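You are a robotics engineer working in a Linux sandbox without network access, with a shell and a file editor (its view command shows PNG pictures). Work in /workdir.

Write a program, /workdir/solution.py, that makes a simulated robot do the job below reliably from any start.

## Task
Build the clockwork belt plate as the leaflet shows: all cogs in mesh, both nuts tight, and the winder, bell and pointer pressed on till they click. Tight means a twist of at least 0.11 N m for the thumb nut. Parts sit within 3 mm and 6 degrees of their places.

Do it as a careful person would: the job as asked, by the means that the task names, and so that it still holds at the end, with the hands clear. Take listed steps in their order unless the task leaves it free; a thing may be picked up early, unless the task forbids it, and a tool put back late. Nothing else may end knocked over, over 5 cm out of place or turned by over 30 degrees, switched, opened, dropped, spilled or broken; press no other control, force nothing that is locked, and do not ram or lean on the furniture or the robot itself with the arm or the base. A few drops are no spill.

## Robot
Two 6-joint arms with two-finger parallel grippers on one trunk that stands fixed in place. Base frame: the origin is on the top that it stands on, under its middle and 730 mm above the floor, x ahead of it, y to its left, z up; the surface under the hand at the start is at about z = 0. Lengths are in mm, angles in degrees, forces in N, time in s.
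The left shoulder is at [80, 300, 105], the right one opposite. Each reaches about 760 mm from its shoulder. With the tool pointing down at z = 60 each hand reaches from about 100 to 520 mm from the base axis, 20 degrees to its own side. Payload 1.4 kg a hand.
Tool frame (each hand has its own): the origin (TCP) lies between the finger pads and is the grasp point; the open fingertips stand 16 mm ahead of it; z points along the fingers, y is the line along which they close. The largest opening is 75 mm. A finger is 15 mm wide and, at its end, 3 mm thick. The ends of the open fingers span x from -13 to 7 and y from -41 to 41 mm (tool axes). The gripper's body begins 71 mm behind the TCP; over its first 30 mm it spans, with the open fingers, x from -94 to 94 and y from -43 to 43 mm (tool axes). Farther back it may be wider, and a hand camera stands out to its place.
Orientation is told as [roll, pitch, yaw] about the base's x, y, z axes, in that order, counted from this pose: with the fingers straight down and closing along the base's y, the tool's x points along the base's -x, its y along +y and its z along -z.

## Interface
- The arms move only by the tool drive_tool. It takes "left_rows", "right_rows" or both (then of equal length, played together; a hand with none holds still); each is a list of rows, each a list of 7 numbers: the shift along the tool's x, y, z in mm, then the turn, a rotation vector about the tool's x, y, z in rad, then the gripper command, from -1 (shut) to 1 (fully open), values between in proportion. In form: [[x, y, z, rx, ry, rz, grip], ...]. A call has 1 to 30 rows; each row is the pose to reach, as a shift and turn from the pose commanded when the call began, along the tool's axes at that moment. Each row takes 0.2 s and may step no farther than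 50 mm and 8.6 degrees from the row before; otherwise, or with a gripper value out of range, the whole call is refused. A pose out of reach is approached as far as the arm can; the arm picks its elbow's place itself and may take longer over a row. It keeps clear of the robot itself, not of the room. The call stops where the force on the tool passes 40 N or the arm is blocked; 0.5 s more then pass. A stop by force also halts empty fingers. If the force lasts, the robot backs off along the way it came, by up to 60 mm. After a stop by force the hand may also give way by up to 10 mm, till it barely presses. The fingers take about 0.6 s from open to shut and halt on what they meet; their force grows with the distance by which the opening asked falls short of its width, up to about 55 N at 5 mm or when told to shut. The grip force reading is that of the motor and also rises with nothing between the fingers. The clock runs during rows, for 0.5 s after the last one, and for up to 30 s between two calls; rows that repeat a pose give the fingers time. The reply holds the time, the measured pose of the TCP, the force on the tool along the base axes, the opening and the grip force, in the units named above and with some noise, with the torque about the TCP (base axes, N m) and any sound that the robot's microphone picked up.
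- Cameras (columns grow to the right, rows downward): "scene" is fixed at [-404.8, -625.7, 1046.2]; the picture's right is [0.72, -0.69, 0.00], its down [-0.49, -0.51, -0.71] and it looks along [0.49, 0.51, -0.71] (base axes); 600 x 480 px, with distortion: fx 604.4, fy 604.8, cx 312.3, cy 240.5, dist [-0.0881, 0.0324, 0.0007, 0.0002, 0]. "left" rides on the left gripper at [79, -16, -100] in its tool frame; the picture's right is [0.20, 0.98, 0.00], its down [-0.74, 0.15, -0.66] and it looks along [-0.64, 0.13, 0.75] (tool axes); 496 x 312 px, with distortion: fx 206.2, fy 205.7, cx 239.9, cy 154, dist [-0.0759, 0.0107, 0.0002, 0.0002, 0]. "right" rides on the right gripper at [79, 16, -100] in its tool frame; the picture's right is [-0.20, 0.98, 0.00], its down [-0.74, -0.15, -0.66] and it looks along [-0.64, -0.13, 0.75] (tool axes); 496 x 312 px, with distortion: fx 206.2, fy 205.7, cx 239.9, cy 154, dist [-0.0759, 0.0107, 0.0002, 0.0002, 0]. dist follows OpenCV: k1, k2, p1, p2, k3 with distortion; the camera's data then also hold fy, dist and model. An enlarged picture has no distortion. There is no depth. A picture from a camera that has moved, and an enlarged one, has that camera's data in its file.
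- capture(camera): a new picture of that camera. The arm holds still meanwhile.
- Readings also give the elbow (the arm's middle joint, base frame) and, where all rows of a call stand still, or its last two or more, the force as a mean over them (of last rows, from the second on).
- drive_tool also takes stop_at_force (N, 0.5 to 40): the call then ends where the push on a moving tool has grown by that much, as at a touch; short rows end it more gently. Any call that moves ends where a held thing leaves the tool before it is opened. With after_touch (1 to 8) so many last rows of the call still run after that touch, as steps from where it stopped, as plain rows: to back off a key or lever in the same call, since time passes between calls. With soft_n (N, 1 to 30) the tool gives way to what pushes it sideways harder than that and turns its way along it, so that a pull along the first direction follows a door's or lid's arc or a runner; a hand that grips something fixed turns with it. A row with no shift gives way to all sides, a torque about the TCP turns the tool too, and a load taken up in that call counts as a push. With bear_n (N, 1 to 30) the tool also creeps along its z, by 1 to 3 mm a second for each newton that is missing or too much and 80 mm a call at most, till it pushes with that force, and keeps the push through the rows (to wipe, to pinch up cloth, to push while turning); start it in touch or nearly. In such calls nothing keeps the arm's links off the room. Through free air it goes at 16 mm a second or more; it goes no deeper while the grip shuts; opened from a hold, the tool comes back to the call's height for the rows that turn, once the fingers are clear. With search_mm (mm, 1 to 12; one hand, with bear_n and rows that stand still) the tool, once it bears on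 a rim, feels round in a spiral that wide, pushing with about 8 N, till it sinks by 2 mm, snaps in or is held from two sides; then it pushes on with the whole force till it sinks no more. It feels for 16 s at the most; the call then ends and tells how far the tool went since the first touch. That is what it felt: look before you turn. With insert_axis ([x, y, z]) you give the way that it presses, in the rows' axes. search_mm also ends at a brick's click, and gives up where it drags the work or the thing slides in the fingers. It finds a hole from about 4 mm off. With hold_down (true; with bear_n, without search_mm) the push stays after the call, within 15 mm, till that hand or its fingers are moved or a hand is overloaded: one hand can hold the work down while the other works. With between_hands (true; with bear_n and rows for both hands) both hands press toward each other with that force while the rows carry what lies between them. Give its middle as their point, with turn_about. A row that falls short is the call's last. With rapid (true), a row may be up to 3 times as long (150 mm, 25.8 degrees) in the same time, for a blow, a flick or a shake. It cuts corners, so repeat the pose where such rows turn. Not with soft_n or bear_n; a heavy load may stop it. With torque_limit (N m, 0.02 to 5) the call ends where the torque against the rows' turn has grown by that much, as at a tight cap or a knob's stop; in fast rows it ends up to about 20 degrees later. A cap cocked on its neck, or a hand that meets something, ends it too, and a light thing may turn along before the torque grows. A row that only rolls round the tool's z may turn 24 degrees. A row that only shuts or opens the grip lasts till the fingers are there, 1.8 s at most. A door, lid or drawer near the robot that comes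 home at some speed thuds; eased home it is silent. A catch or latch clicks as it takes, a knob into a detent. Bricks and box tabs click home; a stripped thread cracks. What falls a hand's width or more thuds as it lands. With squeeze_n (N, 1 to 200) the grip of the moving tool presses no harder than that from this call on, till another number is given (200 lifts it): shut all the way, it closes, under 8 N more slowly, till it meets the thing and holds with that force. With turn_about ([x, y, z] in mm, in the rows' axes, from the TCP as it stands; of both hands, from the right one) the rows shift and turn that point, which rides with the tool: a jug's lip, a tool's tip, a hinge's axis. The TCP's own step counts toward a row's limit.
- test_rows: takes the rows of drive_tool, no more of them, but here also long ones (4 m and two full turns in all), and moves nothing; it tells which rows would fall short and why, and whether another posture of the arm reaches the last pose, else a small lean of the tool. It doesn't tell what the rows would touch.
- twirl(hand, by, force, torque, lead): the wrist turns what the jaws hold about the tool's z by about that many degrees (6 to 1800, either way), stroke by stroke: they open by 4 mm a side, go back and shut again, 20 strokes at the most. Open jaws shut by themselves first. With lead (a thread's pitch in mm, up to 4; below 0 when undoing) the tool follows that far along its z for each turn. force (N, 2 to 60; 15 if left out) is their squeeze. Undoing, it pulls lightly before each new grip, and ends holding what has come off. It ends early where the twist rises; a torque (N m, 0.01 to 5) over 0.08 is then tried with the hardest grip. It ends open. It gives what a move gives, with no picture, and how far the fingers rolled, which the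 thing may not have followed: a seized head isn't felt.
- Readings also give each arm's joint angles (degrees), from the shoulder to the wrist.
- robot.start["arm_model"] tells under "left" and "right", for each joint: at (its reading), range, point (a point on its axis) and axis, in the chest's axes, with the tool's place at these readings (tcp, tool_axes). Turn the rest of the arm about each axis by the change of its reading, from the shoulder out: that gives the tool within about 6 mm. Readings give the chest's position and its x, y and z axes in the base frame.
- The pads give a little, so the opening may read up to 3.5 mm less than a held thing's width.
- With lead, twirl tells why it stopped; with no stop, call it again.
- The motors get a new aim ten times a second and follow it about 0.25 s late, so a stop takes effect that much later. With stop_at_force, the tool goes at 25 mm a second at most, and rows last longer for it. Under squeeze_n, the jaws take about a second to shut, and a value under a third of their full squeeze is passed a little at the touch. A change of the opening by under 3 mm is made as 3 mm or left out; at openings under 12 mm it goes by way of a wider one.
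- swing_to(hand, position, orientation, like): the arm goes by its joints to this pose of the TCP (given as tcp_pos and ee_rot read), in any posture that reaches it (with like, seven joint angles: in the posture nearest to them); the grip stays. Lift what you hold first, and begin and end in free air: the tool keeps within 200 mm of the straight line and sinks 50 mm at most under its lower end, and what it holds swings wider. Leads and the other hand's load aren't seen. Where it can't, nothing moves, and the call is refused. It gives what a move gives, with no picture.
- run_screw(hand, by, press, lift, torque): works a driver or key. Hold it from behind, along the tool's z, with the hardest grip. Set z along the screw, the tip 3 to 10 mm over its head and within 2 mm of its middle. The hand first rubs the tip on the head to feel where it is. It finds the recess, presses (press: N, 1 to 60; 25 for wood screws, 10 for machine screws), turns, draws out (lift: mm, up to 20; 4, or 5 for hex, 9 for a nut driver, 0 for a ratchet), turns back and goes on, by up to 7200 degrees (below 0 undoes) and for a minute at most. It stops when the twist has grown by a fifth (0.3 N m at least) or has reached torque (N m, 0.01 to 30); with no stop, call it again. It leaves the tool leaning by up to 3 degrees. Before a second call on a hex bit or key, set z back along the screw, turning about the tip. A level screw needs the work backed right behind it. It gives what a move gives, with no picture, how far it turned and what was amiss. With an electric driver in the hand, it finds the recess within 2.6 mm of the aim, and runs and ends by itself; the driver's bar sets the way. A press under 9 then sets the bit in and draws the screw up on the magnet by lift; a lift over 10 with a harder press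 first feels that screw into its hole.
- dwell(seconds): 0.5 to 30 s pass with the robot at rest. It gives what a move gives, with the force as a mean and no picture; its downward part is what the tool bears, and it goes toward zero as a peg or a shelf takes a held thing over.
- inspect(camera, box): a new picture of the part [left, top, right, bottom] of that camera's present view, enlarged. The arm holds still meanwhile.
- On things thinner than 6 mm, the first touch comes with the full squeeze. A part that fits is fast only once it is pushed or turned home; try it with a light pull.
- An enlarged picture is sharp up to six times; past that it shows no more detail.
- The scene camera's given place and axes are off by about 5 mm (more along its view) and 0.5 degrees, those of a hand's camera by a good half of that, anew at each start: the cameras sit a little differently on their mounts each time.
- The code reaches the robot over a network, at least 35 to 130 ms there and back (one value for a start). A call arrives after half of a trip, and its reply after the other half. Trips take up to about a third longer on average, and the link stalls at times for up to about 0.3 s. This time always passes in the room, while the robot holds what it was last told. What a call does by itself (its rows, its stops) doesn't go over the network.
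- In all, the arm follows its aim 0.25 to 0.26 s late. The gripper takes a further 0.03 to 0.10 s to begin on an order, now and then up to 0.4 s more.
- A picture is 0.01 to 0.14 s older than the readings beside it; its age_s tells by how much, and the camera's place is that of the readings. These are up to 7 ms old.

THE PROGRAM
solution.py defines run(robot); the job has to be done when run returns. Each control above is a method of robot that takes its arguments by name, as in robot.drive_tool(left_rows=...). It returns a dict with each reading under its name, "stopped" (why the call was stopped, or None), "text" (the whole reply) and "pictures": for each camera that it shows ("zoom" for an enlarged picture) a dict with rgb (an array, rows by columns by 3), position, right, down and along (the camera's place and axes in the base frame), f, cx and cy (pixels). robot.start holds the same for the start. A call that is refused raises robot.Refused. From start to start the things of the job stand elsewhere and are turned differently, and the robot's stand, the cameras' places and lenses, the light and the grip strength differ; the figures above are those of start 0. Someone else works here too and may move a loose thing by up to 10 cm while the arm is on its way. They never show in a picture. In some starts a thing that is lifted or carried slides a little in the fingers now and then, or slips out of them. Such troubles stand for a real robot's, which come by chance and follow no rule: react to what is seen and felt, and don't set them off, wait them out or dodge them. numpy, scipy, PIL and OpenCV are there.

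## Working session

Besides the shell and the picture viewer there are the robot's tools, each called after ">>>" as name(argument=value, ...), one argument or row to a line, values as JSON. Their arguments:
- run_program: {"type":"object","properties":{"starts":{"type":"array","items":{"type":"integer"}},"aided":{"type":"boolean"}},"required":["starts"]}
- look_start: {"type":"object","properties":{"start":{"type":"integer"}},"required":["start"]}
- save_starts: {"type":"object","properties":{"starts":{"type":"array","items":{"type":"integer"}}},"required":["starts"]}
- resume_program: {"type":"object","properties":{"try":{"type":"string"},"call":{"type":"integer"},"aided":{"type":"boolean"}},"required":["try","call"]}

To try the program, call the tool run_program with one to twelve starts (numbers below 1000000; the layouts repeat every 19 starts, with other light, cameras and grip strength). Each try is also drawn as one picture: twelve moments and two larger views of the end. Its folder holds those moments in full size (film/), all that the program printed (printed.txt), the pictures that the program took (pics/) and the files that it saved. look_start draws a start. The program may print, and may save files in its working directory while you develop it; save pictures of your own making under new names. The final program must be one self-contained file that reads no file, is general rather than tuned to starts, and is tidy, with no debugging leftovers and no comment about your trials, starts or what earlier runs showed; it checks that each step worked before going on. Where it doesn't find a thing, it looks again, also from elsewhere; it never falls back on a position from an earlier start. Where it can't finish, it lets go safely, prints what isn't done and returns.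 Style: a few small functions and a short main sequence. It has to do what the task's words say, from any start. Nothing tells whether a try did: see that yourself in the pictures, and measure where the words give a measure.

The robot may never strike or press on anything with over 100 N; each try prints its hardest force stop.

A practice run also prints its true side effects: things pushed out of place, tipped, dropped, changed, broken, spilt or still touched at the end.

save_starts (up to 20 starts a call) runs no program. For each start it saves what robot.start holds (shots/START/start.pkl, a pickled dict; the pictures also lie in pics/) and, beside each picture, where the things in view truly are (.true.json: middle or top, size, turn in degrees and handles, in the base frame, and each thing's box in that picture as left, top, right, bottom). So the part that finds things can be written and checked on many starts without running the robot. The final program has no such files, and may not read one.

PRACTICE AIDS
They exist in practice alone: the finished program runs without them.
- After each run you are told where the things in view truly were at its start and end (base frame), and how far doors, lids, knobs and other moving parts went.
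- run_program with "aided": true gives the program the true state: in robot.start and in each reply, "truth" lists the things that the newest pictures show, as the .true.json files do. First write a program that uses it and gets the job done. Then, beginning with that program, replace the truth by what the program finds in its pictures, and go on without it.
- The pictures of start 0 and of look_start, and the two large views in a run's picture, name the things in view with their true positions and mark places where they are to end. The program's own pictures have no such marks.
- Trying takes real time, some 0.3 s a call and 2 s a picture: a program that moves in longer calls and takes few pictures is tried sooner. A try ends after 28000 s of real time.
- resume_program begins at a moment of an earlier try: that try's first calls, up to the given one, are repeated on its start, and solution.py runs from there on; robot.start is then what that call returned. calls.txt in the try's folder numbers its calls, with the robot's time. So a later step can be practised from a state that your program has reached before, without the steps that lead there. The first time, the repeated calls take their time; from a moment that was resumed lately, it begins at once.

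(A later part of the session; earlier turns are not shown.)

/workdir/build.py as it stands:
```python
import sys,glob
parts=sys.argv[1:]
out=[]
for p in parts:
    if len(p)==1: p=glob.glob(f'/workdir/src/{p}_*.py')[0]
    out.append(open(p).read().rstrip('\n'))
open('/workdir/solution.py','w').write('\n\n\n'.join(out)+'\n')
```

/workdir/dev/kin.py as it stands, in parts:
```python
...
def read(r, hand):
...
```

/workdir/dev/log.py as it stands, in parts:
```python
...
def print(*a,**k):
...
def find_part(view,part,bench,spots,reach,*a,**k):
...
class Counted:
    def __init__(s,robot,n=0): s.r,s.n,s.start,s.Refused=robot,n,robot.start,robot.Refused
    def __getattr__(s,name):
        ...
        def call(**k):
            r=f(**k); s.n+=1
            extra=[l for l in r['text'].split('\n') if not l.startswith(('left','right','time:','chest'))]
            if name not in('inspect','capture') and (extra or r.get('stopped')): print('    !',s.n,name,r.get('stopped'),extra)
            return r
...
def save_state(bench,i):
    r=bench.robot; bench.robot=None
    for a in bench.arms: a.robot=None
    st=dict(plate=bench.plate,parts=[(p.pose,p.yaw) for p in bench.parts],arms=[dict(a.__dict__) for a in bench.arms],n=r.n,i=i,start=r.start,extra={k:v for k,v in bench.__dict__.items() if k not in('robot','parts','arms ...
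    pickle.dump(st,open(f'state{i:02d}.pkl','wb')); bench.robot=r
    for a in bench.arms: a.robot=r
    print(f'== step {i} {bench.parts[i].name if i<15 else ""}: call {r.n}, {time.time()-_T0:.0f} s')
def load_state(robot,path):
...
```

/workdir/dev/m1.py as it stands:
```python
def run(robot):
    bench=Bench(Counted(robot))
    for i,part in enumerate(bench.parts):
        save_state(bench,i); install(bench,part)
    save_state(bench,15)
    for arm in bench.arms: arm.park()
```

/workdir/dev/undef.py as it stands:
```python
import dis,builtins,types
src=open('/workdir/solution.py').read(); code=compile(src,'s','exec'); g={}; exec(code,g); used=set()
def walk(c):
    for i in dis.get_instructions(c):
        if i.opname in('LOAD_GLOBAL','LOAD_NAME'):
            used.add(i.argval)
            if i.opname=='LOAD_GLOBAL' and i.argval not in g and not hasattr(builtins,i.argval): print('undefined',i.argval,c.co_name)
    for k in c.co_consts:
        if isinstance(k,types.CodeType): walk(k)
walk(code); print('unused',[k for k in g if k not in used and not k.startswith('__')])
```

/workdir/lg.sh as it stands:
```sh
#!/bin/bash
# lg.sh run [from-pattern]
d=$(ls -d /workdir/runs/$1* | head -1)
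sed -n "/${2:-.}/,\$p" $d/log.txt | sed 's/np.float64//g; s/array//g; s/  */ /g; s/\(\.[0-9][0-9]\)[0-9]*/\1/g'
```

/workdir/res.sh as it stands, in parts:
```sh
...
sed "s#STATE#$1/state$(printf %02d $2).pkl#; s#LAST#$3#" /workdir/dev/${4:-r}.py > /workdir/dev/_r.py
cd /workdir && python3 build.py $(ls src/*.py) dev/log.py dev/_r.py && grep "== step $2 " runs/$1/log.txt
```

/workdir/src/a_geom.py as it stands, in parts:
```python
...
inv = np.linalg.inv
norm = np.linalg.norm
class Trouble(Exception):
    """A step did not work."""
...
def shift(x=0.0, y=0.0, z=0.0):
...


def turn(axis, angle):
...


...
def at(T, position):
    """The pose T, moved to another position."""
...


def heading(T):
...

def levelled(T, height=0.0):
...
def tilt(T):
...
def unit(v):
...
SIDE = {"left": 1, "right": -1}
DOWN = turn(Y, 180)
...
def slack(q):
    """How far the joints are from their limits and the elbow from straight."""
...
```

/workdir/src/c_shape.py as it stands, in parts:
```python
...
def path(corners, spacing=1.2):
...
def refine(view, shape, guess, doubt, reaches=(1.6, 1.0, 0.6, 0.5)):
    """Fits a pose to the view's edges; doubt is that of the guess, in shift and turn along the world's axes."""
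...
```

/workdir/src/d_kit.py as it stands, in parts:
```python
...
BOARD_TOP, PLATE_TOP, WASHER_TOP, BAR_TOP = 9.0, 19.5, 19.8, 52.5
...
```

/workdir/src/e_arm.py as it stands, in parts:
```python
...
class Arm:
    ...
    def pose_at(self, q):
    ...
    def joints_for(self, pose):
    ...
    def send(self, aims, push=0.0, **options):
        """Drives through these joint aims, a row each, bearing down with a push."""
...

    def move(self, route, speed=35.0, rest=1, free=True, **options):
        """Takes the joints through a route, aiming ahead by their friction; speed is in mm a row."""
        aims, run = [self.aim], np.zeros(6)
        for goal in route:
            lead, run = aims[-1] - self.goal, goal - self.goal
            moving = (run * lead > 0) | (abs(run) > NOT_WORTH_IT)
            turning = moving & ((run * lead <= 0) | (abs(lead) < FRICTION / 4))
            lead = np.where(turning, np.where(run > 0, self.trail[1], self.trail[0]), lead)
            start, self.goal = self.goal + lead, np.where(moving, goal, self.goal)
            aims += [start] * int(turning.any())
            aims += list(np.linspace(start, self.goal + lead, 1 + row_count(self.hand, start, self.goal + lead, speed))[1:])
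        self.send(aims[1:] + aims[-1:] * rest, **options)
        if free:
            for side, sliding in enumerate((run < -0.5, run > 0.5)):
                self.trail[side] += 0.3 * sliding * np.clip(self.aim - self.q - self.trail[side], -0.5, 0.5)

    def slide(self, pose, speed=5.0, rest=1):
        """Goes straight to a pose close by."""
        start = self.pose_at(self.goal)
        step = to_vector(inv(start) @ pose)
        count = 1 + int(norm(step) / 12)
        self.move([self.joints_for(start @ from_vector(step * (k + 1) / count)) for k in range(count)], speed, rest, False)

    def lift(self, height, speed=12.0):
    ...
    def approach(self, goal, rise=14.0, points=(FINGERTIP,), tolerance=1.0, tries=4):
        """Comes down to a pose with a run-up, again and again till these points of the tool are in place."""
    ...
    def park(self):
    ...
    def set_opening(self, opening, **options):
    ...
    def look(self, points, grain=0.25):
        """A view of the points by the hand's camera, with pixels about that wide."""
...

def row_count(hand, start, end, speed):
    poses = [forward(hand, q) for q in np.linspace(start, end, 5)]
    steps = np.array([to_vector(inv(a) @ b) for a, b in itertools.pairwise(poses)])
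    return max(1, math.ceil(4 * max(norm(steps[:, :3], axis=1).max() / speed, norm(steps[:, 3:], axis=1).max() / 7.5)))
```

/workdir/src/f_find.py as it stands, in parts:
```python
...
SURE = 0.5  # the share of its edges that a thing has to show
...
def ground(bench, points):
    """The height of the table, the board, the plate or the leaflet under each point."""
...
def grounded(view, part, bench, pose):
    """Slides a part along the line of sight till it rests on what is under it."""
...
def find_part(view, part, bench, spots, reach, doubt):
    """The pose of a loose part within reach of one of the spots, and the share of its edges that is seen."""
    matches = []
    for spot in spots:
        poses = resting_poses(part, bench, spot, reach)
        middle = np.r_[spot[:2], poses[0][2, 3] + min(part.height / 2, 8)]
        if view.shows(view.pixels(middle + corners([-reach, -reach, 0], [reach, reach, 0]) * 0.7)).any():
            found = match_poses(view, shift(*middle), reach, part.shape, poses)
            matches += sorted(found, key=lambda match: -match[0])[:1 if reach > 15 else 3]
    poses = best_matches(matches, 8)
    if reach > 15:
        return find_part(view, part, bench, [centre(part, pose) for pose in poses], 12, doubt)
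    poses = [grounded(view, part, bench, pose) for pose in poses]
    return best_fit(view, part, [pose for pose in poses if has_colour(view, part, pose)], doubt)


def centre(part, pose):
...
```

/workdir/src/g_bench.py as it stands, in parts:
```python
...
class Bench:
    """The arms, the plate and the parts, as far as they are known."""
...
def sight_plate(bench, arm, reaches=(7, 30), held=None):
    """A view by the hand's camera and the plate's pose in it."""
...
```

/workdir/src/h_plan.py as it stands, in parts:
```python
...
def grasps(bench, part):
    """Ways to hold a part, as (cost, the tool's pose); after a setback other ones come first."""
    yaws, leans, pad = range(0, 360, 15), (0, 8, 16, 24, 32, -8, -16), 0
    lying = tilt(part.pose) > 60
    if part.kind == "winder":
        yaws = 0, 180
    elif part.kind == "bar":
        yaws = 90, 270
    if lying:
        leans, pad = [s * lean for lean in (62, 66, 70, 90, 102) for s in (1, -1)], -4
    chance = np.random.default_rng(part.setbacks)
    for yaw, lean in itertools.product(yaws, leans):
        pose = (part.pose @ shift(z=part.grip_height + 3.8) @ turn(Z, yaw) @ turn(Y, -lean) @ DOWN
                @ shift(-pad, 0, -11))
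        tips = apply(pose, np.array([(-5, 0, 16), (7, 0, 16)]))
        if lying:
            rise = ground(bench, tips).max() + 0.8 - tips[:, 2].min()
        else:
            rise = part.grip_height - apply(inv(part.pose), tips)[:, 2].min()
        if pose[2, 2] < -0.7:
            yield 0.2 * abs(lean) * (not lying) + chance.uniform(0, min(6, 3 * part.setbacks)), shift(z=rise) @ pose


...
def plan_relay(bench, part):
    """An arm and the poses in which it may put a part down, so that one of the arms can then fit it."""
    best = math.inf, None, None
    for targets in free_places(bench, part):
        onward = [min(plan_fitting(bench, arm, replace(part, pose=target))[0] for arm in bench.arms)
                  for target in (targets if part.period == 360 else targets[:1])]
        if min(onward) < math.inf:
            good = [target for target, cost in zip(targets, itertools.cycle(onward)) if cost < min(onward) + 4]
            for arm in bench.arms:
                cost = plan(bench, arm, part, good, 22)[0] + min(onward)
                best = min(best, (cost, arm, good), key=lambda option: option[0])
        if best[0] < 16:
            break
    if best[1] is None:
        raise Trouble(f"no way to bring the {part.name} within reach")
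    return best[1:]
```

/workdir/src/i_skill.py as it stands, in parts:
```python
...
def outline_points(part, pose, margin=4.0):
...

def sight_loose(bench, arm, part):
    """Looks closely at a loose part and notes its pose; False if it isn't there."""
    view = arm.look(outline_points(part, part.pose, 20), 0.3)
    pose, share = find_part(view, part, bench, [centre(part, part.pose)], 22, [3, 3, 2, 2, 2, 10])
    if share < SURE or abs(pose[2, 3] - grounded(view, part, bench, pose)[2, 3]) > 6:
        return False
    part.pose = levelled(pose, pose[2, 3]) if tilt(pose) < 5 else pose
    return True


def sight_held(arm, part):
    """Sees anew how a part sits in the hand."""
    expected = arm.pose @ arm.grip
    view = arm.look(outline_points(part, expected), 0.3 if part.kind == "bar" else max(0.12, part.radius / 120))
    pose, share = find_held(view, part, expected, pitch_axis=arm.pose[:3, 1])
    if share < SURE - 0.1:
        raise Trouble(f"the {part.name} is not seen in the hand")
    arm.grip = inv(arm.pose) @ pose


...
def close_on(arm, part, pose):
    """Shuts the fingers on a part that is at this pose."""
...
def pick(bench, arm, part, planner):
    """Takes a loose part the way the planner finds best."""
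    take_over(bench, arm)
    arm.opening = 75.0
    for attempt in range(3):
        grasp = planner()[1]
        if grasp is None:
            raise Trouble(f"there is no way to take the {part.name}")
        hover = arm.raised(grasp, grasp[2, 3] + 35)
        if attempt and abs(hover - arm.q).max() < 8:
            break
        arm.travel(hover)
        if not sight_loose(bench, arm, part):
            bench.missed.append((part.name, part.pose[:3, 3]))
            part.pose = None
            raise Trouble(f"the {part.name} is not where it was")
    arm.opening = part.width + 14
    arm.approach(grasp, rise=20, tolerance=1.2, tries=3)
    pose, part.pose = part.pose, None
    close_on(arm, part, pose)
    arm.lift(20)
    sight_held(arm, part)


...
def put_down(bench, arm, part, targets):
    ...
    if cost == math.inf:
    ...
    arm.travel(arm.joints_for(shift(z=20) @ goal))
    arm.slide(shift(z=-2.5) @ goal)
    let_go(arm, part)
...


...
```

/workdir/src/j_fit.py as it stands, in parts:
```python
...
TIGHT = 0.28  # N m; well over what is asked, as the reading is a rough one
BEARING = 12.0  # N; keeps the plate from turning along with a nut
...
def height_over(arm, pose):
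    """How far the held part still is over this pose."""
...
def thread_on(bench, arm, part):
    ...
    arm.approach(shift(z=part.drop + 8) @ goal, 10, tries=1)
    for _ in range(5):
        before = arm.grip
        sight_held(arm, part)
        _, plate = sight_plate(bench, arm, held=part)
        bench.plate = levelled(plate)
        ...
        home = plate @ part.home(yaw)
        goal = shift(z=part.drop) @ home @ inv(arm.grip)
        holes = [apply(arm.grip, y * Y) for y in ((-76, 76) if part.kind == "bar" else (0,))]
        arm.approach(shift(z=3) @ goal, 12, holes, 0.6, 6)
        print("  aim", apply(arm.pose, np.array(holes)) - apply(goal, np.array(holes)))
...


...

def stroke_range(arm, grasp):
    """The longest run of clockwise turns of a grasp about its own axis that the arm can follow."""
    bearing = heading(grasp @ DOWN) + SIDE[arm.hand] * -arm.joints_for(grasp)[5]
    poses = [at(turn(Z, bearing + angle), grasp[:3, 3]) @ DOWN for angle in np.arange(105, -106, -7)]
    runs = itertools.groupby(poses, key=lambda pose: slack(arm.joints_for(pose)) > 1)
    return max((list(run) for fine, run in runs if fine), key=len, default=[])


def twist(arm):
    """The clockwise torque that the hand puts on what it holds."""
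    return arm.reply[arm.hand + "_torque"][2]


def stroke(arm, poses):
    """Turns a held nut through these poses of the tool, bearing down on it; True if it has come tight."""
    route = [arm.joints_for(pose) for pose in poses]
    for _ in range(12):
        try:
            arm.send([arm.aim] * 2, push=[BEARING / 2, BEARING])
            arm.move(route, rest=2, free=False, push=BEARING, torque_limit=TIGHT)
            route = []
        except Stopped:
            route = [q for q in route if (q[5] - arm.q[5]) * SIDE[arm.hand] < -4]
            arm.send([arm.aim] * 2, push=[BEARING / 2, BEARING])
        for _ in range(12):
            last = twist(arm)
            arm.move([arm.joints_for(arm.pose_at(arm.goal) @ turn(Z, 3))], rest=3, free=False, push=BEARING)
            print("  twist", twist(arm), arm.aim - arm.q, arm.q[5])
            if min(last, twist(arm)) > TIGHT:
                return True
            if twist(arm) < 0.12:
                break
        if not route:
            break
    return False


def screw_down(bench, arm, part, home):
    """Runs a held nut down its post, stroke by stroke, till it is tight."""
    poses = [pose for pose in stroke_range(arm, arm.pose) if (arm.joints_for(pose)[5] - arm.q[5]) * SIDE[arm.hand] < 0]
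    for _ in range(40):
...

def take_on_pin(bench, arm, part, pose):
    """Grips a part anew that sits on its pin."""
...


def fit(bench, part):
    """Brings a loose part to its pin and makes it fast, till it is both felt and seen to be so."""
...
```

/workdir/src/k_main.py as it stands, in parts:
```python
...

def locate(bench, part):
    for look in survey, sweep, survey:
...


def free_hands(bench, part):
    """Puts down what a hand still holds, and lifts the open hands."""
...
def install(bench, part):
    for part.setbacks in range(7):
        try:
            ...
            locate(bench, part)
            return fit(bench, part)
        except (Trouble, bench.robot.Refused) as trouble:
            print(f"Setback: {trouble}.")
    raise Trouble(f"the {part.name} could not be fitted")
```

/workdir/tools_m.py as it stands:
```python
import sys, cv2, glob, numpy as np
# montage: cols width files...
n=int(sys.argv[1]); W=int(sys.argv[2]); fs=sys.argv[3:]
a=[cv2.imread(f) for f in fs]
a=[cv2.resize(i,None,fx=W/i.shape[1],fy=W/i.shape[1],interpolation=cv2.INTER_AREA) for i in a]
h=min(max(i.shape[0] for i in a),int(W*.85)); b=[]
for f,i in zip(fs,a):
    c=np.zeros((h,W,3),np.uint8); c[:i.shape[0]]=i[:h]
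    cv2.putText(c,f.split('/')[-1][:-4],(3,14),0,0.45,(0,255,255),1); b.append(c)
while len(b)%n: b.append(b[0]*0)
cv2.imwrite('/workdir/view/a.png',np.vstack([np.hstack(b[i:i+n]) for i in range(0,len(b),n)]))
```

```bash
cd /workdir && cat > dev/ed.py <<'E'
def sub(f,a,b,n=1):
    import glob; f=glob.glob(f'/workdir/src/{f}_*.py')[0] if len(f)==1 else f
    s=open(f).read(); assert a in s,(f,a); open(f,'w').write(s.replace(a,b) if n==0 else s.replace(a,b,n))
def cut(f,a,b,new):
    import glob; f=glob.glob(f'/workdir/src/{f}_*.py')[0] if len(f)==1 else f
    s=open(f).read(); i=s.index(a); j=s.index(b,i) if b else len(s); open(f,'w').write(s[:i]+new+s[j:])
E
python3 - <<'E'
import sys; sys.path.insert(0,'dev')
from ed import *
sub('e','def move(self, route, speed=35.0, rest=1, free=True, **options):\n        """Takes the joints through a route, aiming ahead by their friction; speed is in mm a row."""',
 'def move(self, route, speed=35.0, spin=7.5, rest=1, free=True, **options):\n        """Takes the joints through a route, aiming ahead by their friction; speed and spin are those of a row."""')
sub('e','''            aims += [start] * int(turning.any())
            aims += list(np.linspace(start, self.goal + lead, 1 + row_count(self.hand, start, self.goal + lead, speed))[1:])
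        self.send(aims[1:] + aims[-1:] * rest, **options)''','''            count = row_count(self.hand, start, self.goal + lead, speed, spin)
            aims += list(np.linspace(start, self.goal + lead, 1 + count)[int(rapid or not turning.any()):])
        self.send(aims[1:] + aims[-1:] * rest, rapid=rapid, **options)''')
sub('e','aims, run = [self.aim], np.zeros(6)','aims, run, rapid = [self.aim], np.zeros(6), spin > 8')
sub('e','for k in range(count)], speed, rest, False)','for k in range(count)], speed, rest=rest, free=False)')
sub('e','def row_count(hand, start, end, speed):','def row_count(hand, start, end, speed, spin):')
sub('e','.max() / 7.5)))','.max() / spin)))')
sub('f','''    poses = [grounded(view, part, bench, pose) for pose in poses]
''','''    poses = [grounded(view, part, bench, pose) for pose in poses if ground(bench, pose[:3, 3]) <= PLATE_TOP]
''')
sub('h','0.2 * abs(lean) * (not lying) +','(0 if lying else 0.1 * abs(lean) + (lean / 10) ** 2) +')
cut('i','def sight_loose','def sight_held','''def sight_loose(bench, arm, part):
    """Looks closely at a loose part and notes its pose; gives by how much the arm sees it too high."""
    view = arm.look(outline_points(part, part.pose, 20), 0.3)
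    pose, share = find_part(view, part, bench, [centre(part, part.pose)], 22, [3, 3, 3, 2, 2, 10])
    if share < SURE or abs(pose[2, 3] - grounded(view, part, bench, pose)[2, 3]) > 15:
        bench.missed.append((part.name, part.pose[:3, 3]))
        part.pose = None
        raise Trouble(f"the {part.name} is not where it was")
    if part.radius < 30:
        pose = refine(arm.look(outline_points(part, pose), 0.15), part.shape, pose, [2, 2, 2, 2, 2, 5])
    error = pose[2, 3] - grounded(view, part, bench, pose)[2, 3]
    part.pose = shift(z=-error) @ (levelled(pose, pose[2, 3]) if tilt(pose) < 5 else pose)
    print("  loose", pose[:3, 3], error)
    return error


''')
cut('i','''        if not sight_loose(bench, arm, part):''','''    arm.lift(20)''','''        error = sight_loose(bench, arm, part)
    arm.opening = part.width + 14
    arm.approach(shift(z=error) @ grasp, rise=20, tolerance=1.2, tries=3)
    pose = part.pose
    for other in bench.parts:  # its twin may have been noted at the same place
        if other.pose is not None and norm(other.pose[:2, 3] - pose[:2, 3]) < 10:
            other.pose = None
    close_on(arm, part, shift(z=error) @ pose)
''')
sub('i','''    for attempt in range(3):
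        grasp = planner()[1]
        if grasp is None:
            raise''','''    for attempt in range(4):
        grasp = planner()[1]
        if grasp is None:
            part.pose = None
            raise''')
sub('i','if attempt and abs(hover - arm.q).max() < 8:','if attempt == 3 or attempt and abs(hover - arm.q).max() < 17:')
sub('i','arm.slide(shift(z=-2.5) @ goal)','arm.slide(shift(z=-6) @ goal)')
sub('h','''        raise Trouble(f"no way to bring''','''        bench.missed.append((part.name, part.pose[:3, 3]))
        part.pose = None
        raise Trouble(f"there is no way to bring''')
sub('j','''    for _ in range(5):
        before = arm.grip''','''    for along, across in (0, 0), (1.8, 0), (-1.8, 0), (0, 0), (3.4, 0), (-3.4, 0), (0, 1.5), (0, -1.5):
        before = arm.grip''')
sub('j','''        goal = shift(z=part.drop) @ home @ inv(arm.grip)
''','''        sight = unit((home - view.pose)[:3, 3] * [1, 1, 0])  # depth is what a camera tells worst
        home = shift(*along * sight + across * np.cross(Z, sight)) @ home
        goal = shift(z=part.drop) @ home @ inv(arm.grip)
''')
sub('j','''        _, plate = sight_plate(bench, arm, held=part)''','''        view, plate = sight_plate(bench, arm, held=part)''')
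sub('j','holes, 0.6, 6)','holes, 0.7, 4)')
cut('j','def stroke_range','def take_on_pin','''def stroke_range(arm, grasp):
    """The longest run of clockwise turns of a grasp about its own axis that the arm can follow."""
    bearing = heading(grasp @ DOWN) - SIDE[arm.hand] * arm.joints_for(grasp)[5]
    poses = [at(turn(Z, bearing + angle), grasp[:3, 3]) @ DOWN for angle in range(112, -113, -7)]
    runs = itertools.groupby(poses, key=lambda pose: slack(arm.joints_for(pose)) > 3)
    return max((list(run) for fine, run in runs if fine), key=len, default=[grasp])


def twist(arm):
    """The clockwise torque that the hand puts on what it holds."""
    return arm.reply[arm.hand + "_torque"][2]


def tighten(arm):
    """Turns on in small steps for as long as the nut resists; True once it is tight."""
    for _ in range(15):
        last = twist(arm)
        arm.move([arm.joints_for(arm.pose_at(arm.goal) @ turn(Z, 4))], rest=2, free=False, push=BEARING)
        print("  twist", twist(arm), arm.aim - arm.q, arm.q[5])
        if min(last, twist(arm)) > TIGHT or twist(arm) < 0.1:
            break
    return min(last, twist(arm)) > TIGHT


def stroke(arm, poses, pace):
    """Turns a held nut through these poses of the tool, bearing down on it; True if it has come tight."""
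    route = [arm.joints_for(pose) for pose in poses[::-pace][::-1]]
    for _ in range(10):
        route = [q for q in route if (arm.q[5] - q[5]) * SIDE[arm.hand] > 4]
        if not route:
            return False
        arm.send([arm.aim], push=BEARING)
        try:
            arm.move(route, spin=25, free=False, push=BEARING, torque_limit=TIGHT + 0.04)
            if twist(arm) < 0.13:
                return False
        except Stopped:
            arm.send([arm.aim], push=BEARING)
        if tighten(arm):
            return True
    return False


def screw_down(bench, arm, part, home):
    """Runs a held nut down its post, stroke by stroke; True once it is tight."""
    poses, left = stroke_range(arm, arm.pose), 360 * height_over(arm, home)
    for _ in range(40):
        first = arm.q[5]
        tight = stroke(arm, poses, 2 if left > 200 else 1)
        left -= abs(arm.q[5] - first)
        print("  stroke", first, arm.q[5], left, twist(arm))
        arm.send([arm.aim])
        if tight:
            return True
        arm.set_opening(part.width + 14)
        grasp = bench.plate @ part.home(0) @ shift(z=21.5) @ DOWN
        arm.move([arm.joints_for(shift(z=4) @ pose) for pose in stroke_range(arm, grasp)[::3][::-1]], spin=25)
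        _, plate = sight_plate(bench, arm)
        bench.plate = levelled(plate)
        poses = stroke_range(arm, plate @ part.home(0) @ shift(z=21.5) @ DOWN)
        arm.approach(poses[0], 9, tolerance=1.8, tries=2)
        close_on(arm, part, plate @ part.home(0))
        poses = [shift(*(arm.pose - poses[0])[:3, 3]) @ pose for pose in poses]
    return False


''')
sub('k','''            return fit(bench, part)
''','''            fit(bench, part)
            return bench.missed.clear()
''')
sub('dev/log.py',"{time.time()-_T0:.0f} s')","{time.time()-_T0:.0f} s, sim {r.t:.0f}')")
sub('dev/log.py',"r=f(**k); s.n+=1","r=f(**k); s.n+=1; s.t=r.get('time',s.t)")
sub('dev/log.py',"def __init__(s,robot,n=0): ","def __init__(s,robot,n=0): s.t=0; print(time.ctime()); ")
E
python3 build.py src/*.py dev/log.py dev/m1.py; python3 dev/undef.py
cat > dev/x3.py <<'E'
def run(robot):
    bench=Bench(Counted(robot))
    for i in 1,12,13,14:
        save_state(bench,i); install(bench,bench.parts[i])
    save_state(bench,15)
    for arm in bench.arms: arm.park()
E
sed -i 's/for i in 1,12,13,14:/for i in 12,13,14:/; s/save_state(bench,i); install/save_state(bench,i); install/' dev/x3.py; sed -i 's/for part.setbacks in range(7)/for part.setbacks in range(TRIES)/; s/^def locate/TRIES = 7\n\n\ndef locate/' src/k_main.py; echo "TRIES=1" >> dev/x3.py
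python3 - <<'E'
s=open('/workdir/dev/x3.py').read()
s=s.replace("save_state(bench,i); install(bench,bench.parts[i])","save_state(bench,i)\n        try: install(bench,bench.parts[i])\n        except Trouble as e:\n            print(e); free_hands(bench,bench.parts[i])").replace("TRIES=1","TRIES=2")
open('/workdir/dev/x3.py','w').write(s)
E
python3 build.py src/*.py dev/log.py dev/x3.py
```

```text
unused ['wrap', 'load_state', 'truth', 'run']
```

>>> run_program(
  starts=[9,16,4],
)

```text
start 9: the program ran to its end; ended at 311 s after 207 calls; force stops 0; side effects: cw plate is still touched; picture: runs/021_start9/film.png
truly, at the start (base frame, mm): belt plate middle [317.0, 150.0, 36.0], turned -90.0 degrees; large gold cog middle [345.0, -25.0, 18.0], turned 36.0 degrees; copper double cog middle [233.0, -39.0, 22.0], turned 47.0 degrees; middle silver cog middle [256.0, 341.0, 17.0], turned -35.0 degrees; gold double cog middle [345.0, 315.0, 22.0], turned 92.0 degrees; single copper cog middle [292.0, 454.0, 18.0], turned 45.0 degrees; small silver cog middle [375.0, -157.0, 18.0], turned 167.0 degrees; cream collar middle [424.0, 297.0, 14.0], turned -90.0 degrees; bridge bar middle [455.0, 150.0, 22.0], turned -90.0 degrees; black pillar middle [512.0, 399.0, 23.0], turned 172.0 degrees; black pillar middle [434.0, 40.0, 23.0], turned 2.0 degrees; thumb nut middle [502.0, 274.0, 16.0], turned 45.0 degrees; thumb nut middle [237.0, -155.0, 16.0], turned -1.0 degrees; butterfly winder middle [474.0, -101.0, 14.0], turned -143.0 degrees; silver bell middle [365.0, 474.0, 18.0], turned 1.0 degrees; red pointer middle [495.0, 72.0, 16.0], turned 103.0 degrees
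truly, at the end (base frame, mm): belt plate middle [-166.0, 489.0, 85.0], turned 90.0 degrees; large gold cog middle [346.0, -23.0, 18.0], turned 37.0 degrees; copper double cog middle [233.0, -39.0, 22.0], turned 47.0 degrees; middle silver cog middle [256.0, 341.0, 17.0], turned -35.0 degrees; gold double cog middle [345.0, 315.0, 22.0], turned 92.0 degrees; single copper cog middle [292.0, 454.0, 18.0], turned 45.0 degrees; small silver cog middle [375.0, -157.0, 18.0], turned 167.0 degrees; cream collar middle [424.0, 297.0, 14.0], turned -90.0 degrees; bridge bar middle [455.0, 150.0, 22.0], turned -90.0 degrees; black pillar middle [512.0, 399.0, 23.0], turned 172.0 degrees; black pillar middle [434.0, 40.0, 23.0], turned 2.0 degrees; thumb nut middle [502.0, 274.0, 16.0], turned 45.0 degrees; thumb nut middle [237.0, -155.0, 16.0], turned -1.0 degrees; butterfly winder middle [474.0, -101.0, 14.0], turned -142.0 degrees; silver bell middle [-154.0, 527.0, 97.0], turned 105.0 degrees; red pointer middle [-134.0, 523.0, 73.0], turned -98.0 degrees

start 16: the program ran to its end; ended at 338 s after 200 calls; force stops 0; side effects: cw plate is still touched; picture: runs/021_start16/film.png
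truly, at the start (base frame, mm): belt plate middle [317.0, 50.0, 36.0], turned -90.0 degrees; large gold cog middle [482.0, -213.0, 18.0], turned 15.0 degrees; copper double cog middle [218.0, -140.0, 22.0], turned 33.0 degrees; middle silver cog middle [265.0, 220.0, 17.0], turned 22.0 degrees; gold double cog middle [345.0, 215.0, 22.0], turned 92.0 degrees; single copper cog middle [238.0, 307.0, 18.0], turned 28.0 degrees; small silver cog middle [260.0, -221.0, 18.0], turned 79.0 degrees; cream collar middle [496.0, -20.0, 14.0], turned 176.0 degrees; bridge bar middle [455.0, 50.0, 22.0], turned -90.0 degrees; black pillar middle [507.0, 158.0, 23.0], turned -10.0 degrees; black pillar middle [499.0, 211.0, 23.0], turned 46.0 degrees; thumb nut middle [315.0, 314.0, 16.0], turned 72.0 degrees; thumb nut middle [299.0, -125.0, 16.0], turned 71.0 degrees; butterfly winder middle [276.0, -299.0, 14.0], turned -95.0 degrees; silver bell middle [383.0, 372.0, 18.0], turned -69.0 degrees; red pointer middle [410.0, -220.0, 16.0], turned 93.0 degrees
truly, at the end (base frame, mm): belt plate middle [-190.0, -597.0, 97.0], turned 83.0 degrees; large gold cog middle [482.0, -213.0, 18.0], turned 15.0 degrees; copper double cog middle [218.0, -140.0, 22.0], turned 33.0 degrees; middle silver cog middle [265.0, 220.0, 17.0], turned 22.0 degrees; gold double cog middle [345.0, 215.0, 22.0], turned 92.0 degrees; single copper cog middle [238.0, 307.0, 18.0], turned 28.0 degrees; small silver cog middle [260.0, -221.0, 18.0], turned 79.0 degrees; cream collar middle [496.0, -20.0, 14.0], turned 175.0 degrees; bridge bar middle [455.0, 50.0, 22.0], turned -90.0 degrees; black pillar middle [507.0, 158.0, 23.0], turned -10.0 degrees; black pillar middle [499.0, 211.0, 23.0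], turned 46.0 degrees; thumb nut middle [315.0, 314.0, 16.0], turned 72.0 degrees; thumb nut middle [299.0, -125.0, 16.0], turned 71.0 degrees; butterfly winder middle [276.0, -299.0, 14.0], turned -95.0 degrees; silver bell middle [383.0, 372.0, 18.0], turned -69.0 degrees; red pointer middle [-167.0, -515.0, 115.0], turned 84.0 degrees

start 4: the program ran to its end; ended at 340 s after 193 calls; force stops 0; side effects: none; picture: runs/021_start4/film.png
truly, at the start (base frame, mm): belt plate middle [317.0, 50.0, 36.0], turned -90.0 degrees; large gold cog middle [345.0, -125.0, 18.0], turned 36.0 degrees; copper double cog middle [293.0, -245.0, 22.0], turned 51.0 degrees; middle silver cog middle [265.0, 220.0, 17.0], turned 22.0 degrees; gold double cog middle [345.0, 215.0, 22.0], turned 92.0 degrees; single copper cog middle [342.0, 307.0, 18.0], turned -10.0 degrees; small silver cog middle [176.0, -158.0, 9.0], turned -165.0 degrees; cream collar middle [300.0, 387.0, 14.0], turned -118.0 degrees; bridge bar middle [455.0, 50.0, 22.0], turned -90.0 degrees; black pillar middle [387.0, 372.0, 23.0], turned -63.0 degrees; black pillar middle [484.0, -210.0, 23.0], turned -76.0 degrees; thumb nut middle [494.0, 168.0, 16.0], turned 72.0 degrees; thumb nut middle [513.0, -71.0, 16.0], turned 89.0 degrees; butterfly winder middle [466.0, -70.0, 14.0], turned -15.0 degrees; silver bell middle [502.0, 315.0, 18.0], turned -104.0 degrees; red pointer middle [447.0, -275.0, 16.0], turned 31.0 degrees
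truly, at the end (base frame, mm): belt plate middle [279.0, -116.0, 39.0], turned -98.0 degrees; large gold cog middle [351.0, -122.0, 18.0], turned 33.0 degrees; copper double cog middle [305.0, -258.0, 22.0], turned 60.0 degrees; middle silver cog middle [265.0, 220.0, 17.0], turned 22.0 degrees; gold double cog middle [345.0, 215.0, 22.0], turned 92.0 degrees; single copper cog middle [342.0, 307.0, 18.0], turned -10.0 degrees; small silver cog middle [176.0, -158.0, 9.0], turned -165.0 degrees; cream collar middle [300.0, 387.0, 14.0], turned -118.0 degrees; bridge bar middle [455.0, 50.0, 22.0], turned -90.0 degrees; black pillar middle [387.0, 372.0, 23.0], turned -63.0 degrees; black pillar middle [484.0, -210.0, 23.0], turned -76.0 degrees; thumb nut middle [494.0, 168.0, 16.0], turned 72.0 degrees; thumb nut middle [513.0, -71.0, 16.0], turned 89.0 degrees; butterfly winder middle [430.0, -85.0, 14.0], turned -60.0 degrees; silver bell middle [502.0, 315.0, 18.0], turned -104.0 degrees; red pointer middle [253.0, -198.0, 47.0], turned -85.0 degrees
```

```bash
cd /workdir; head -qn1 runs/021*/log.txt; ./lg.sh 021_start9 | grep -v -E "scene|_plate" | cut -c1-140 | head -n 90
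```

```text
Fri Dec 25 10:06:09 2026
Fri Dec 25 10:06:09 2026
Fri Dec 25 10:06:09 2026
Fri Dec 25 10:06:09 2026
== step 12 red pointer: call 2, 2 s, sim 2
red pointer [494.19 70.56 9.1 ] left 12.49
 errors left [-0.12 -0.2 0.97 3.22 1.41 -0.51 11.75 0.99 -0.18 -0.56 -3.85 -2.66 -0.16 0.03 -0. ] [([ 0.03, 0. , -0.11]), ([-0.14, 0.07, 0.1
 v008_loose_red_pointer 0.76 (([495.16, 64.68, 12.15]), 0.8)
 loose [495.11 64.73 12.11] 3.11
 v009_held_red_pointer 0.75 [ 0.31 2.47 -2.39 0.47 0.19 -2.98]
 ! 63 drive_tool stopped in row 4 (left hand): the held thing left the tool; the commanded pose is now the measured one ['stopped in row 4 (
Setback: the left arm stopped: stopped in row 4 (left hand): the held thing left the tool; the commanded pose is now the measured one.
Setback: the left arm stopped: out of reach.
the red pointer could not be fitted
== step 13 silver bell: call 91, 337 s, sim 145
silver bell [358.58 477.6 9.33] left 0.38
 v011_loose_silver_bell 0.79 (([357.18, 476.46, 10.09]), 1.0)
 loose [356.95 476.37 10.14] 1.14
 v012_held_silver_bell 0.88 [ 0.97 0.6 -0.13 0.52 0.71 1.64]
 v013_held_silver_bell 0.76 [ 0.01 0.01 -0.01 0.01 0.01 -0.07]
 aim [[-0.43 -0.15 2.83]]
 depth 6.06 [-0.03 -0.23]
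 press 4 1.27 [ 0.03 -0.39] [0.4, -0.9, 6.1]
 press 8 0.37 [-0.11 -0.41] [-0.3, 0.7, 8.3]
 press 12 -0.12 [-0.11 -0.51] [0.5, -0.2, 11.9]
 press 16 -0.59 [-0.41 -0.96] [-1.5, 1.8, 15.8]
 ! 113 drive_tool None ['heard: snap']
 press 20 -2.24 [-0.33 -0.31] [-0.1, 0.5, 18.9]
 press 25 -2.55 [ 0.02 -0.35] [-1.2, 0.7, 23.0]
 press 30 -3.68 [-1.1 -0.18] [-1.4, 0.2, 28.0]
 v016_held_silver_bell 0.80 [-0.49 0.4 0.94 -0.23 0.15 -0.37]
 check 0.80 0.05 [0.] 0.27 -75.14
 press 4 -0.76 [ 0.22 -0.1 ] [1.6, -0.2, 8.9]
 press 8 -1.04 [-0.02 -0.21] [0.9, 0.2, 11.1]
 press 12 -1.54 [-0.12 -0.39] [0.3, 1.0, 14.2]
 press 16 -1.73 [-0.12 -0.49] [2.5, -0.1, 19.9]
 press 20 -2.53 [-0.31 -0.58] [1.8, 0.7, 22.2]
 press 25 -3.40 [-0.57 -0.68] [-0.9, 1.4, 26.0]
 press 30 -6.04 [-1.75 0.8 ] [0.4, -0.9, 29.7]
 v018_held_silver_bell 0.76 [-0.41 0.36 0.87 -0.08 0.13 0. ]
 check 0.76 0.11 [0.01] 0.15 -75.14
 press 4 -0.58 [ 0.01 -0.58] [1.4, -0.9, 8.5]
 press 8 -1.18 [ 0.11 -0.68] [0.7, -0.9, 13.1]
 press 12 -1.78 [ 0.01 -0.87] [-0.5, 0.5, 15.2]
 press 16 -2.17 [ 0.01 -0.96] [0.7, 0.6, 19.3]
 press 20 -2.54 [-0.2 -1.03] [1.5, 1.1, 22.8]
 press 25 -3.64 [-0.16 -0.86] [-0.5, 0.3, 25.6]
 press 30 -7.22 [-2.33 0.01] [-0.1, 0.7, 30.6]
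 v020_held_silver_bell 0.78 [-0.36 0.32 0.83 -0.1 0.19 0.04]
 check 0.77 0.16 [0.] 0.21 -75.00
Setback: the silver bell does not go home.
silver bell [299.26 -71.54 9. ] left 2.12
 v021_loose_silver_bell 0.27 (([305.08, -95.09, 9.52]), 1.8)
Setback: the silver bell is not where it was.
the silver bell could not be fitted
== step 14 butterfly winder: call 168, 610 s, sim 240
butterfly winder [ 482.11 -108.8 17.34] right 23.14
Setback: the right camera does not find the plate.
butterfly winder [ 482.11 -108.8 17.34] right 20.41
Setback: the right camera does not find the plate.
the butterfly winder could not be fitted
== step 15 : call 206, 757 s, sim 304
```

```bash
cd /workdir && for s in 16 4; do ./lg.sh 021_start$s | grep -v -E "scene|_plate|errors" | cut -c1-120 | sed '/does not go home/q' | grep -v -E "press (4|8|25)"| head -n 22; done; ./lg.sh 021_start9 | grep -A3 "v009"| cut -c1-400; python3 tools_m.py 4 400 runs/021_start9/v00[89]*.jpg runs/021_start16/v*pointer.jpg
```

```text
Fri Dec 25 10:06:09 2026
== step 12 red pointer: call 2, 3 s, sim 2
red pointer [ 419.77 -224.25 9.05] right 9.41
 v008_loose_red_pointer 0.87 (([ 415.21, -226.24, 4.25]), 0.9)
 loose [ 415.16 -226.28 4.09] -4.91
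 v009_held_red_pointer 0.74 [-1.71 2.32 3.24 -0.53 2.52 1.17]
 v010_held_red_pointer 0.73 [-0.24 0.13 -1.77 0.22 -3.36 1.1 ]
 aim [[ 0.35 -0.38 1.41]]
 depth 3.57 [0.11 0.47]
 press 12 -1.89 [-1.62 1.17] [0.3, -1.0, 10.8]
 press 16 -2.39 [-1.82 1.27] [1.4, -0.1, 15.2]
 ! 67 drive_tool None ['heard: snap']
 press 20 -3.59 [-1.94 1.36] [0.7, 0.6, 21.0]
 press 30 -8.69 [-3.63 -0.66] [-0.8, -0.5, 26.8]
 v013_held_red_pointer 0.79 [ 0.01 0.27 -0.27 0.36 -0.41 0.4 ]
 check 0.79 0.25 [0.] 0.54 -89.56
 press 12 -1.14 [-0.65 0.85] [-0.9, -1.2, 15.0]
 press 16 -1.63 [-0.52 0.83] [-0.1, -1.8, 18.7]
 press 20 -2.13 [-0.65 0.9 ] [-0.6, -2.0, 22.3]
 press 30 -7.42 [-2.05 -0.22] [-1.3, -1.6, 31.0]
 v015_held_red_pointer 0.79 [-0.23 -0.32 1.48 1.13 -0.24 -0.32]
 check 0.78 0.73 [0.] 1.15 -90.08
Fri Dec 25 10:06:09 2026
== step 12 red pointer: call 2, 2 s, sim 2
red pointer [ 433.32 -271.38 9.14] right 10.34
 v008_loose_red_pointer 0.84 (([ 427.24, -275.66, 10.21]), 0.6)
 loose [ 427.12 -275.64 10.1 ] 1.09
 v009_held_red_pointer 0.74 [-0.31 1.48 1.03 0.32 -0.82 0.01]
 v010_held_red_pointer 0.68 [ 0.1 -0.14 -0.24 0.09 0.16 -12. ]
 aim [[-0.1 0.59 2.48]]
 depth 5.80 [0.07 0.54]
 press 12 0.25 [ 0.33 -0.43] [0.9, -1.6, 12.9]
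 press 16 -0.17 [ 0.31 -0.55] [0.9, 0.4, 18.2]
 ! 59 drive_tool None ['heard: snap']
 press 20 -1.09 [-0.01 -0.56] [-0.4, -0.5, 22.1]
 press 30 -6.52 [-1.94 -2.54] [-0.7, -1.4, 28.6]
 v013_held_red_pointer 0.85 [-0.25 0.15 1.52 0.92 -0.5 13.6 ]
 check 0.84 0.87 [0.] 1.05 -76.85
 press 12 -0.13 [ 0.66 -0.24] [1.9, 0.7, 16.5]
 press 16 -0.35 [ 0.63 -0.27] [-0.7, -0.6, 18.7]
 press 20 -0.75 [ 0.12 -0.25] [1.5, 0.3, 23.2]
 press 30 -7.18 [-1.69 -2.02] [1.0, -0.6, 30.0]
 v015_held_red_pointer 0.79 [ 0.32 0.05 -0.01 0.35 -0.35 -0.15]
 check 0.79 0.40 [0.] 0.49 -76.91
 v009_held_red_pointer 0.75 [ 0.31 2.47 -2.39 0.47 0.19 -2.98]
 ! 63 drive_tool stopped in row 4 (left hand): the held thing left the tool; the commanded pose is now the measured one ['stopped in row 4 (left hand): the held thing left the tool; the commanded pose is now the measured one']
Setback: the left arm stopped: stopped in row 4 (left hand): the held thing left the tool; the commanded pose is now the measured one.
 v010_plate 0.79 [315.4 153.61 -0.05 -0. 0. 0.43] 1028
```

View /workdir/view/a.png

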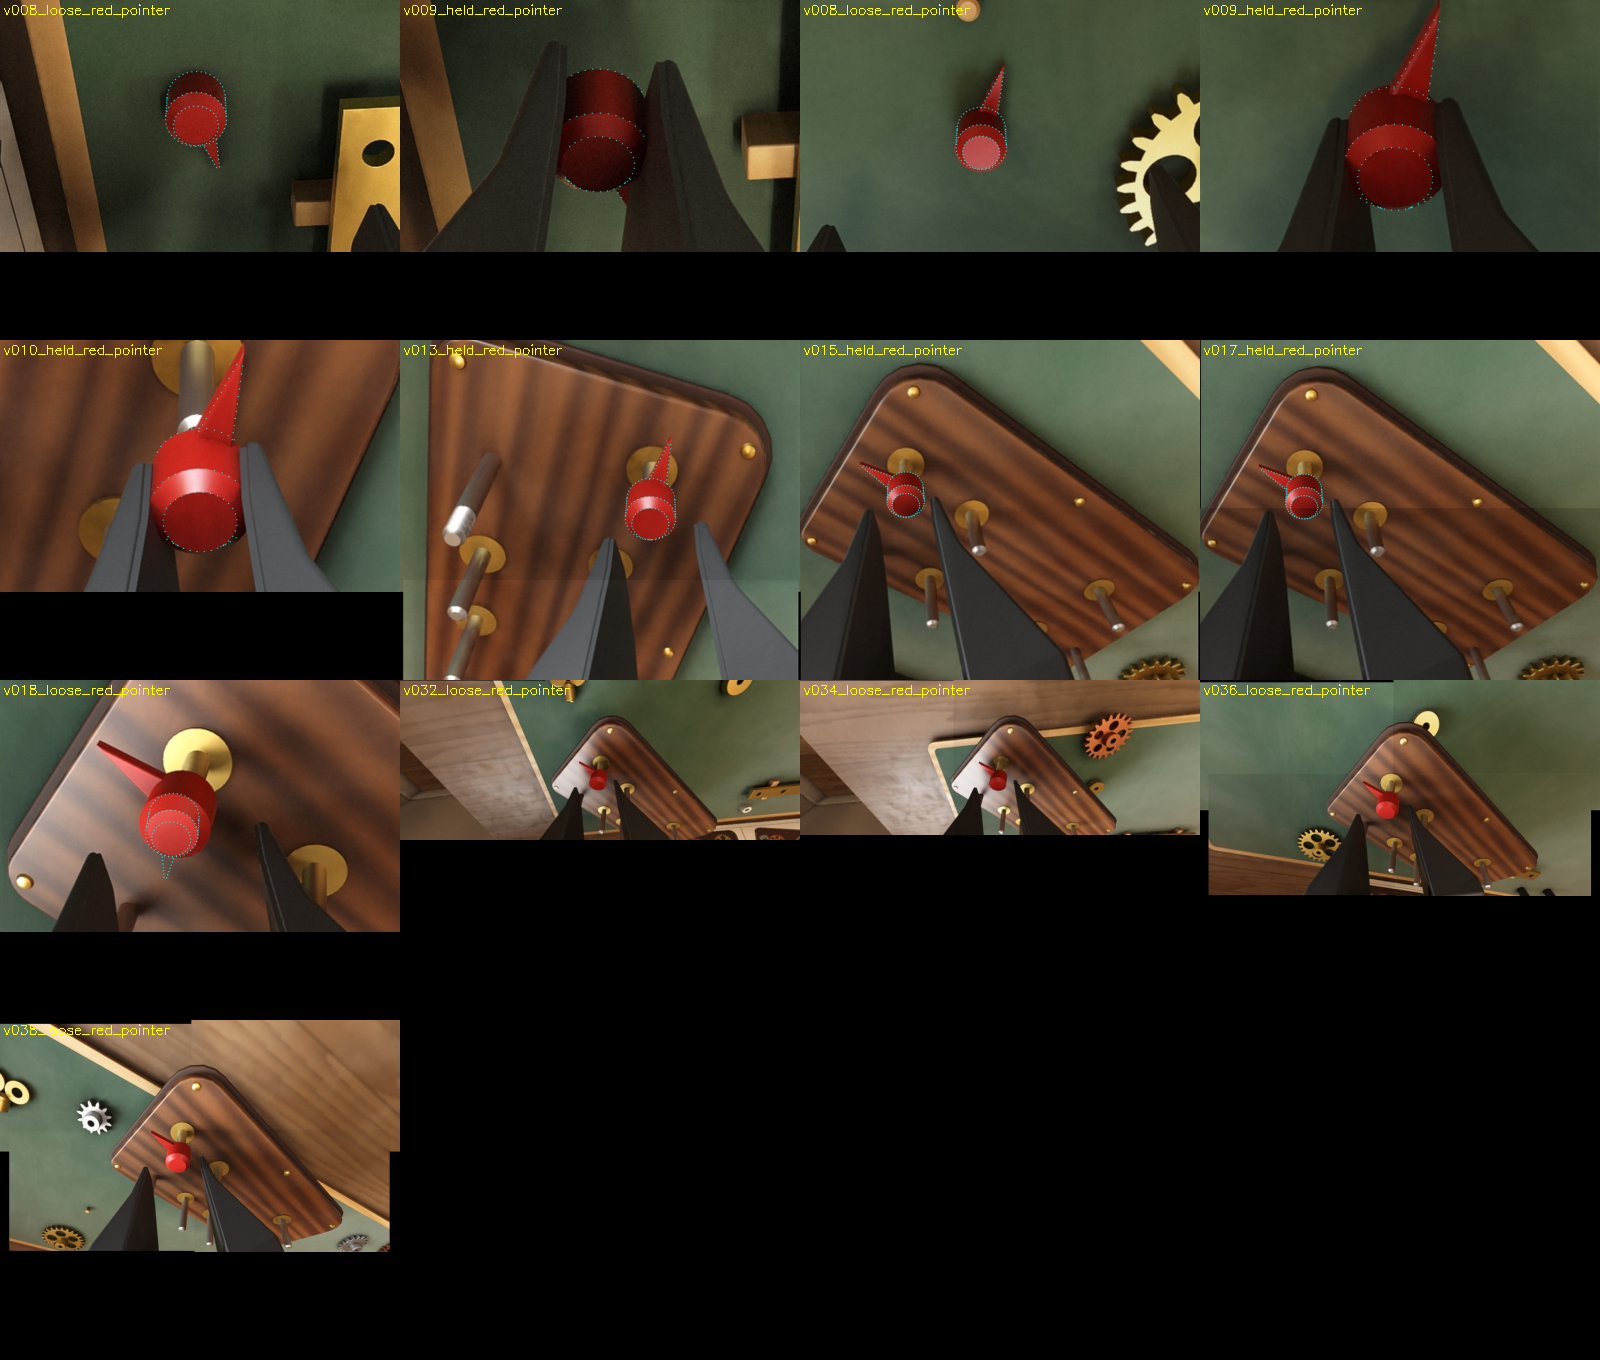

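```bash
cd /workdir && ./lg.sh 021_start9 v009 | sed '/step 13/q' | cut -c1-330; sed -n '60,91p' runs/021_start9/calls.txt | awk '{printf "%s %s %s; ", $1,$2,$4}'; ls runs/021_start9/film; python3 - <<'E'
import cv2
im=cv2.imread('/workdir/runs/021_start9/v010_plate.jpg'); print(im.shape); h,w=im.shape[:2]
cv2.imwrite('/workdir/view/a.png',cv2.resize(im,None,fx=.45,fy=.45,interpolation=cv2.INTER_AREA))
E
```

```text
 v009_held_red_pointer 0.75 [ 0.31 2.47 -2.39 0.47 0.19 -2.98]
 ! 63 drive_tool stopped in row 4 (left hand): the held thing left the tool; the commanded pose is now the measured one ['stopped in row 4 (left hand): the held thing left the tool; the commanded pose is now the measured one']
Setback: the left arm stopped: stopped in row 4 (left hand): the held thing left the tool; the commanded pose is now the measured one.
 v010_plate 0.79 [315.4 153.61 -0.05 -0. 0. 0.43] 1028
 scene gold double cog 0.78 (([339.94, 318.91, 8.79]), 0.2)
 scene large gold cog 0.94 (([342.38, -21.22, 9.59]), 0.1)
 scene butterfly winder 0.78 (([ 482.11, -108.8 , 17.34]), 102.1)
 scene copper double cog 0.94 (([230.55, -35.86, 9.21]), 0.3)
 scene single copper cog 0.83 (([285.78, 457.28, 9.22]), 0.2)
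 scene middle silver cog 0.84 (([250.75, 344.23, 8.79]), 0.3)
 scene bridge bar 0.97 (([451.23, 154.81, 19.08]), 0.4)
 scene small silver cog 0.86 (([ 373.55, -152.89, 8.84]), 1.1)
 scene silver bell 0.72 (([358.58, 477.6 , 9.33]), 0.4)
 scene thumb nut 0.91 (([ 235.7 , -151.59, 8.62]), 0.2)
 scene thumb nut 0.84 (([497.55, 279.52, 8.82]), 0.1)
 scene red pointer 0.00 None
 scene cream collar 0.96 (([419.3 , 301.97, 8.77]), 0.5)
 scene black pillar 0.92 (([506.6 , 404.54, 8.77]), 0.3)
 scene black pillar 0.91 (([431.29, 44.9 , 8.74]), 0.1)
Setback: the left arm stopped: out of reach.
the red pointer could not be fitted
== step 13 silver bell: call 91, 337 s, sim 145
60 87.5 drive_tool; 61 87.7 inspect; 62 94.4 drive_tool; 63 95.8 drive_tool; 64 96.6 swing_to; 65 97.6 drive_tool; 66 99.2 drive_tool; 67 105.7 drive_tool; 68 107.7 drive_tool; 69 107.7 inspect; 70 107.8 inspect; 71 107.8 inspect; 72 107.9 inspect; 73 108.0 inspect; 74 108.0 inspect; 75 108.1 inspect; 76 108.1 inspect; 77 108.2 inspect; 78 108.2 inspect; 79 108.3 inspect; 80 108.3 inspect; 81 108.4 inspect; 82 108.5 inspect; 83 108.5 inspect; 84 108.6 inspect; 85 108.6 inspect; 86 108.7 inspect; 87 108.7 inspect; 88 142.1 drive_tool; 89 142.9 swing_to; 90 143.8 drive_tool; 91 145.0 drive_tool; 00_0s.png
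01_12s.png
02_64s.png
03_76s.png
04_88s.png
05_142s.png
06_160s.png
07_188s.png
08_212s.png
09_237s.png
10_283s.png
11_311s.png
(2145, 2376, 3)
```

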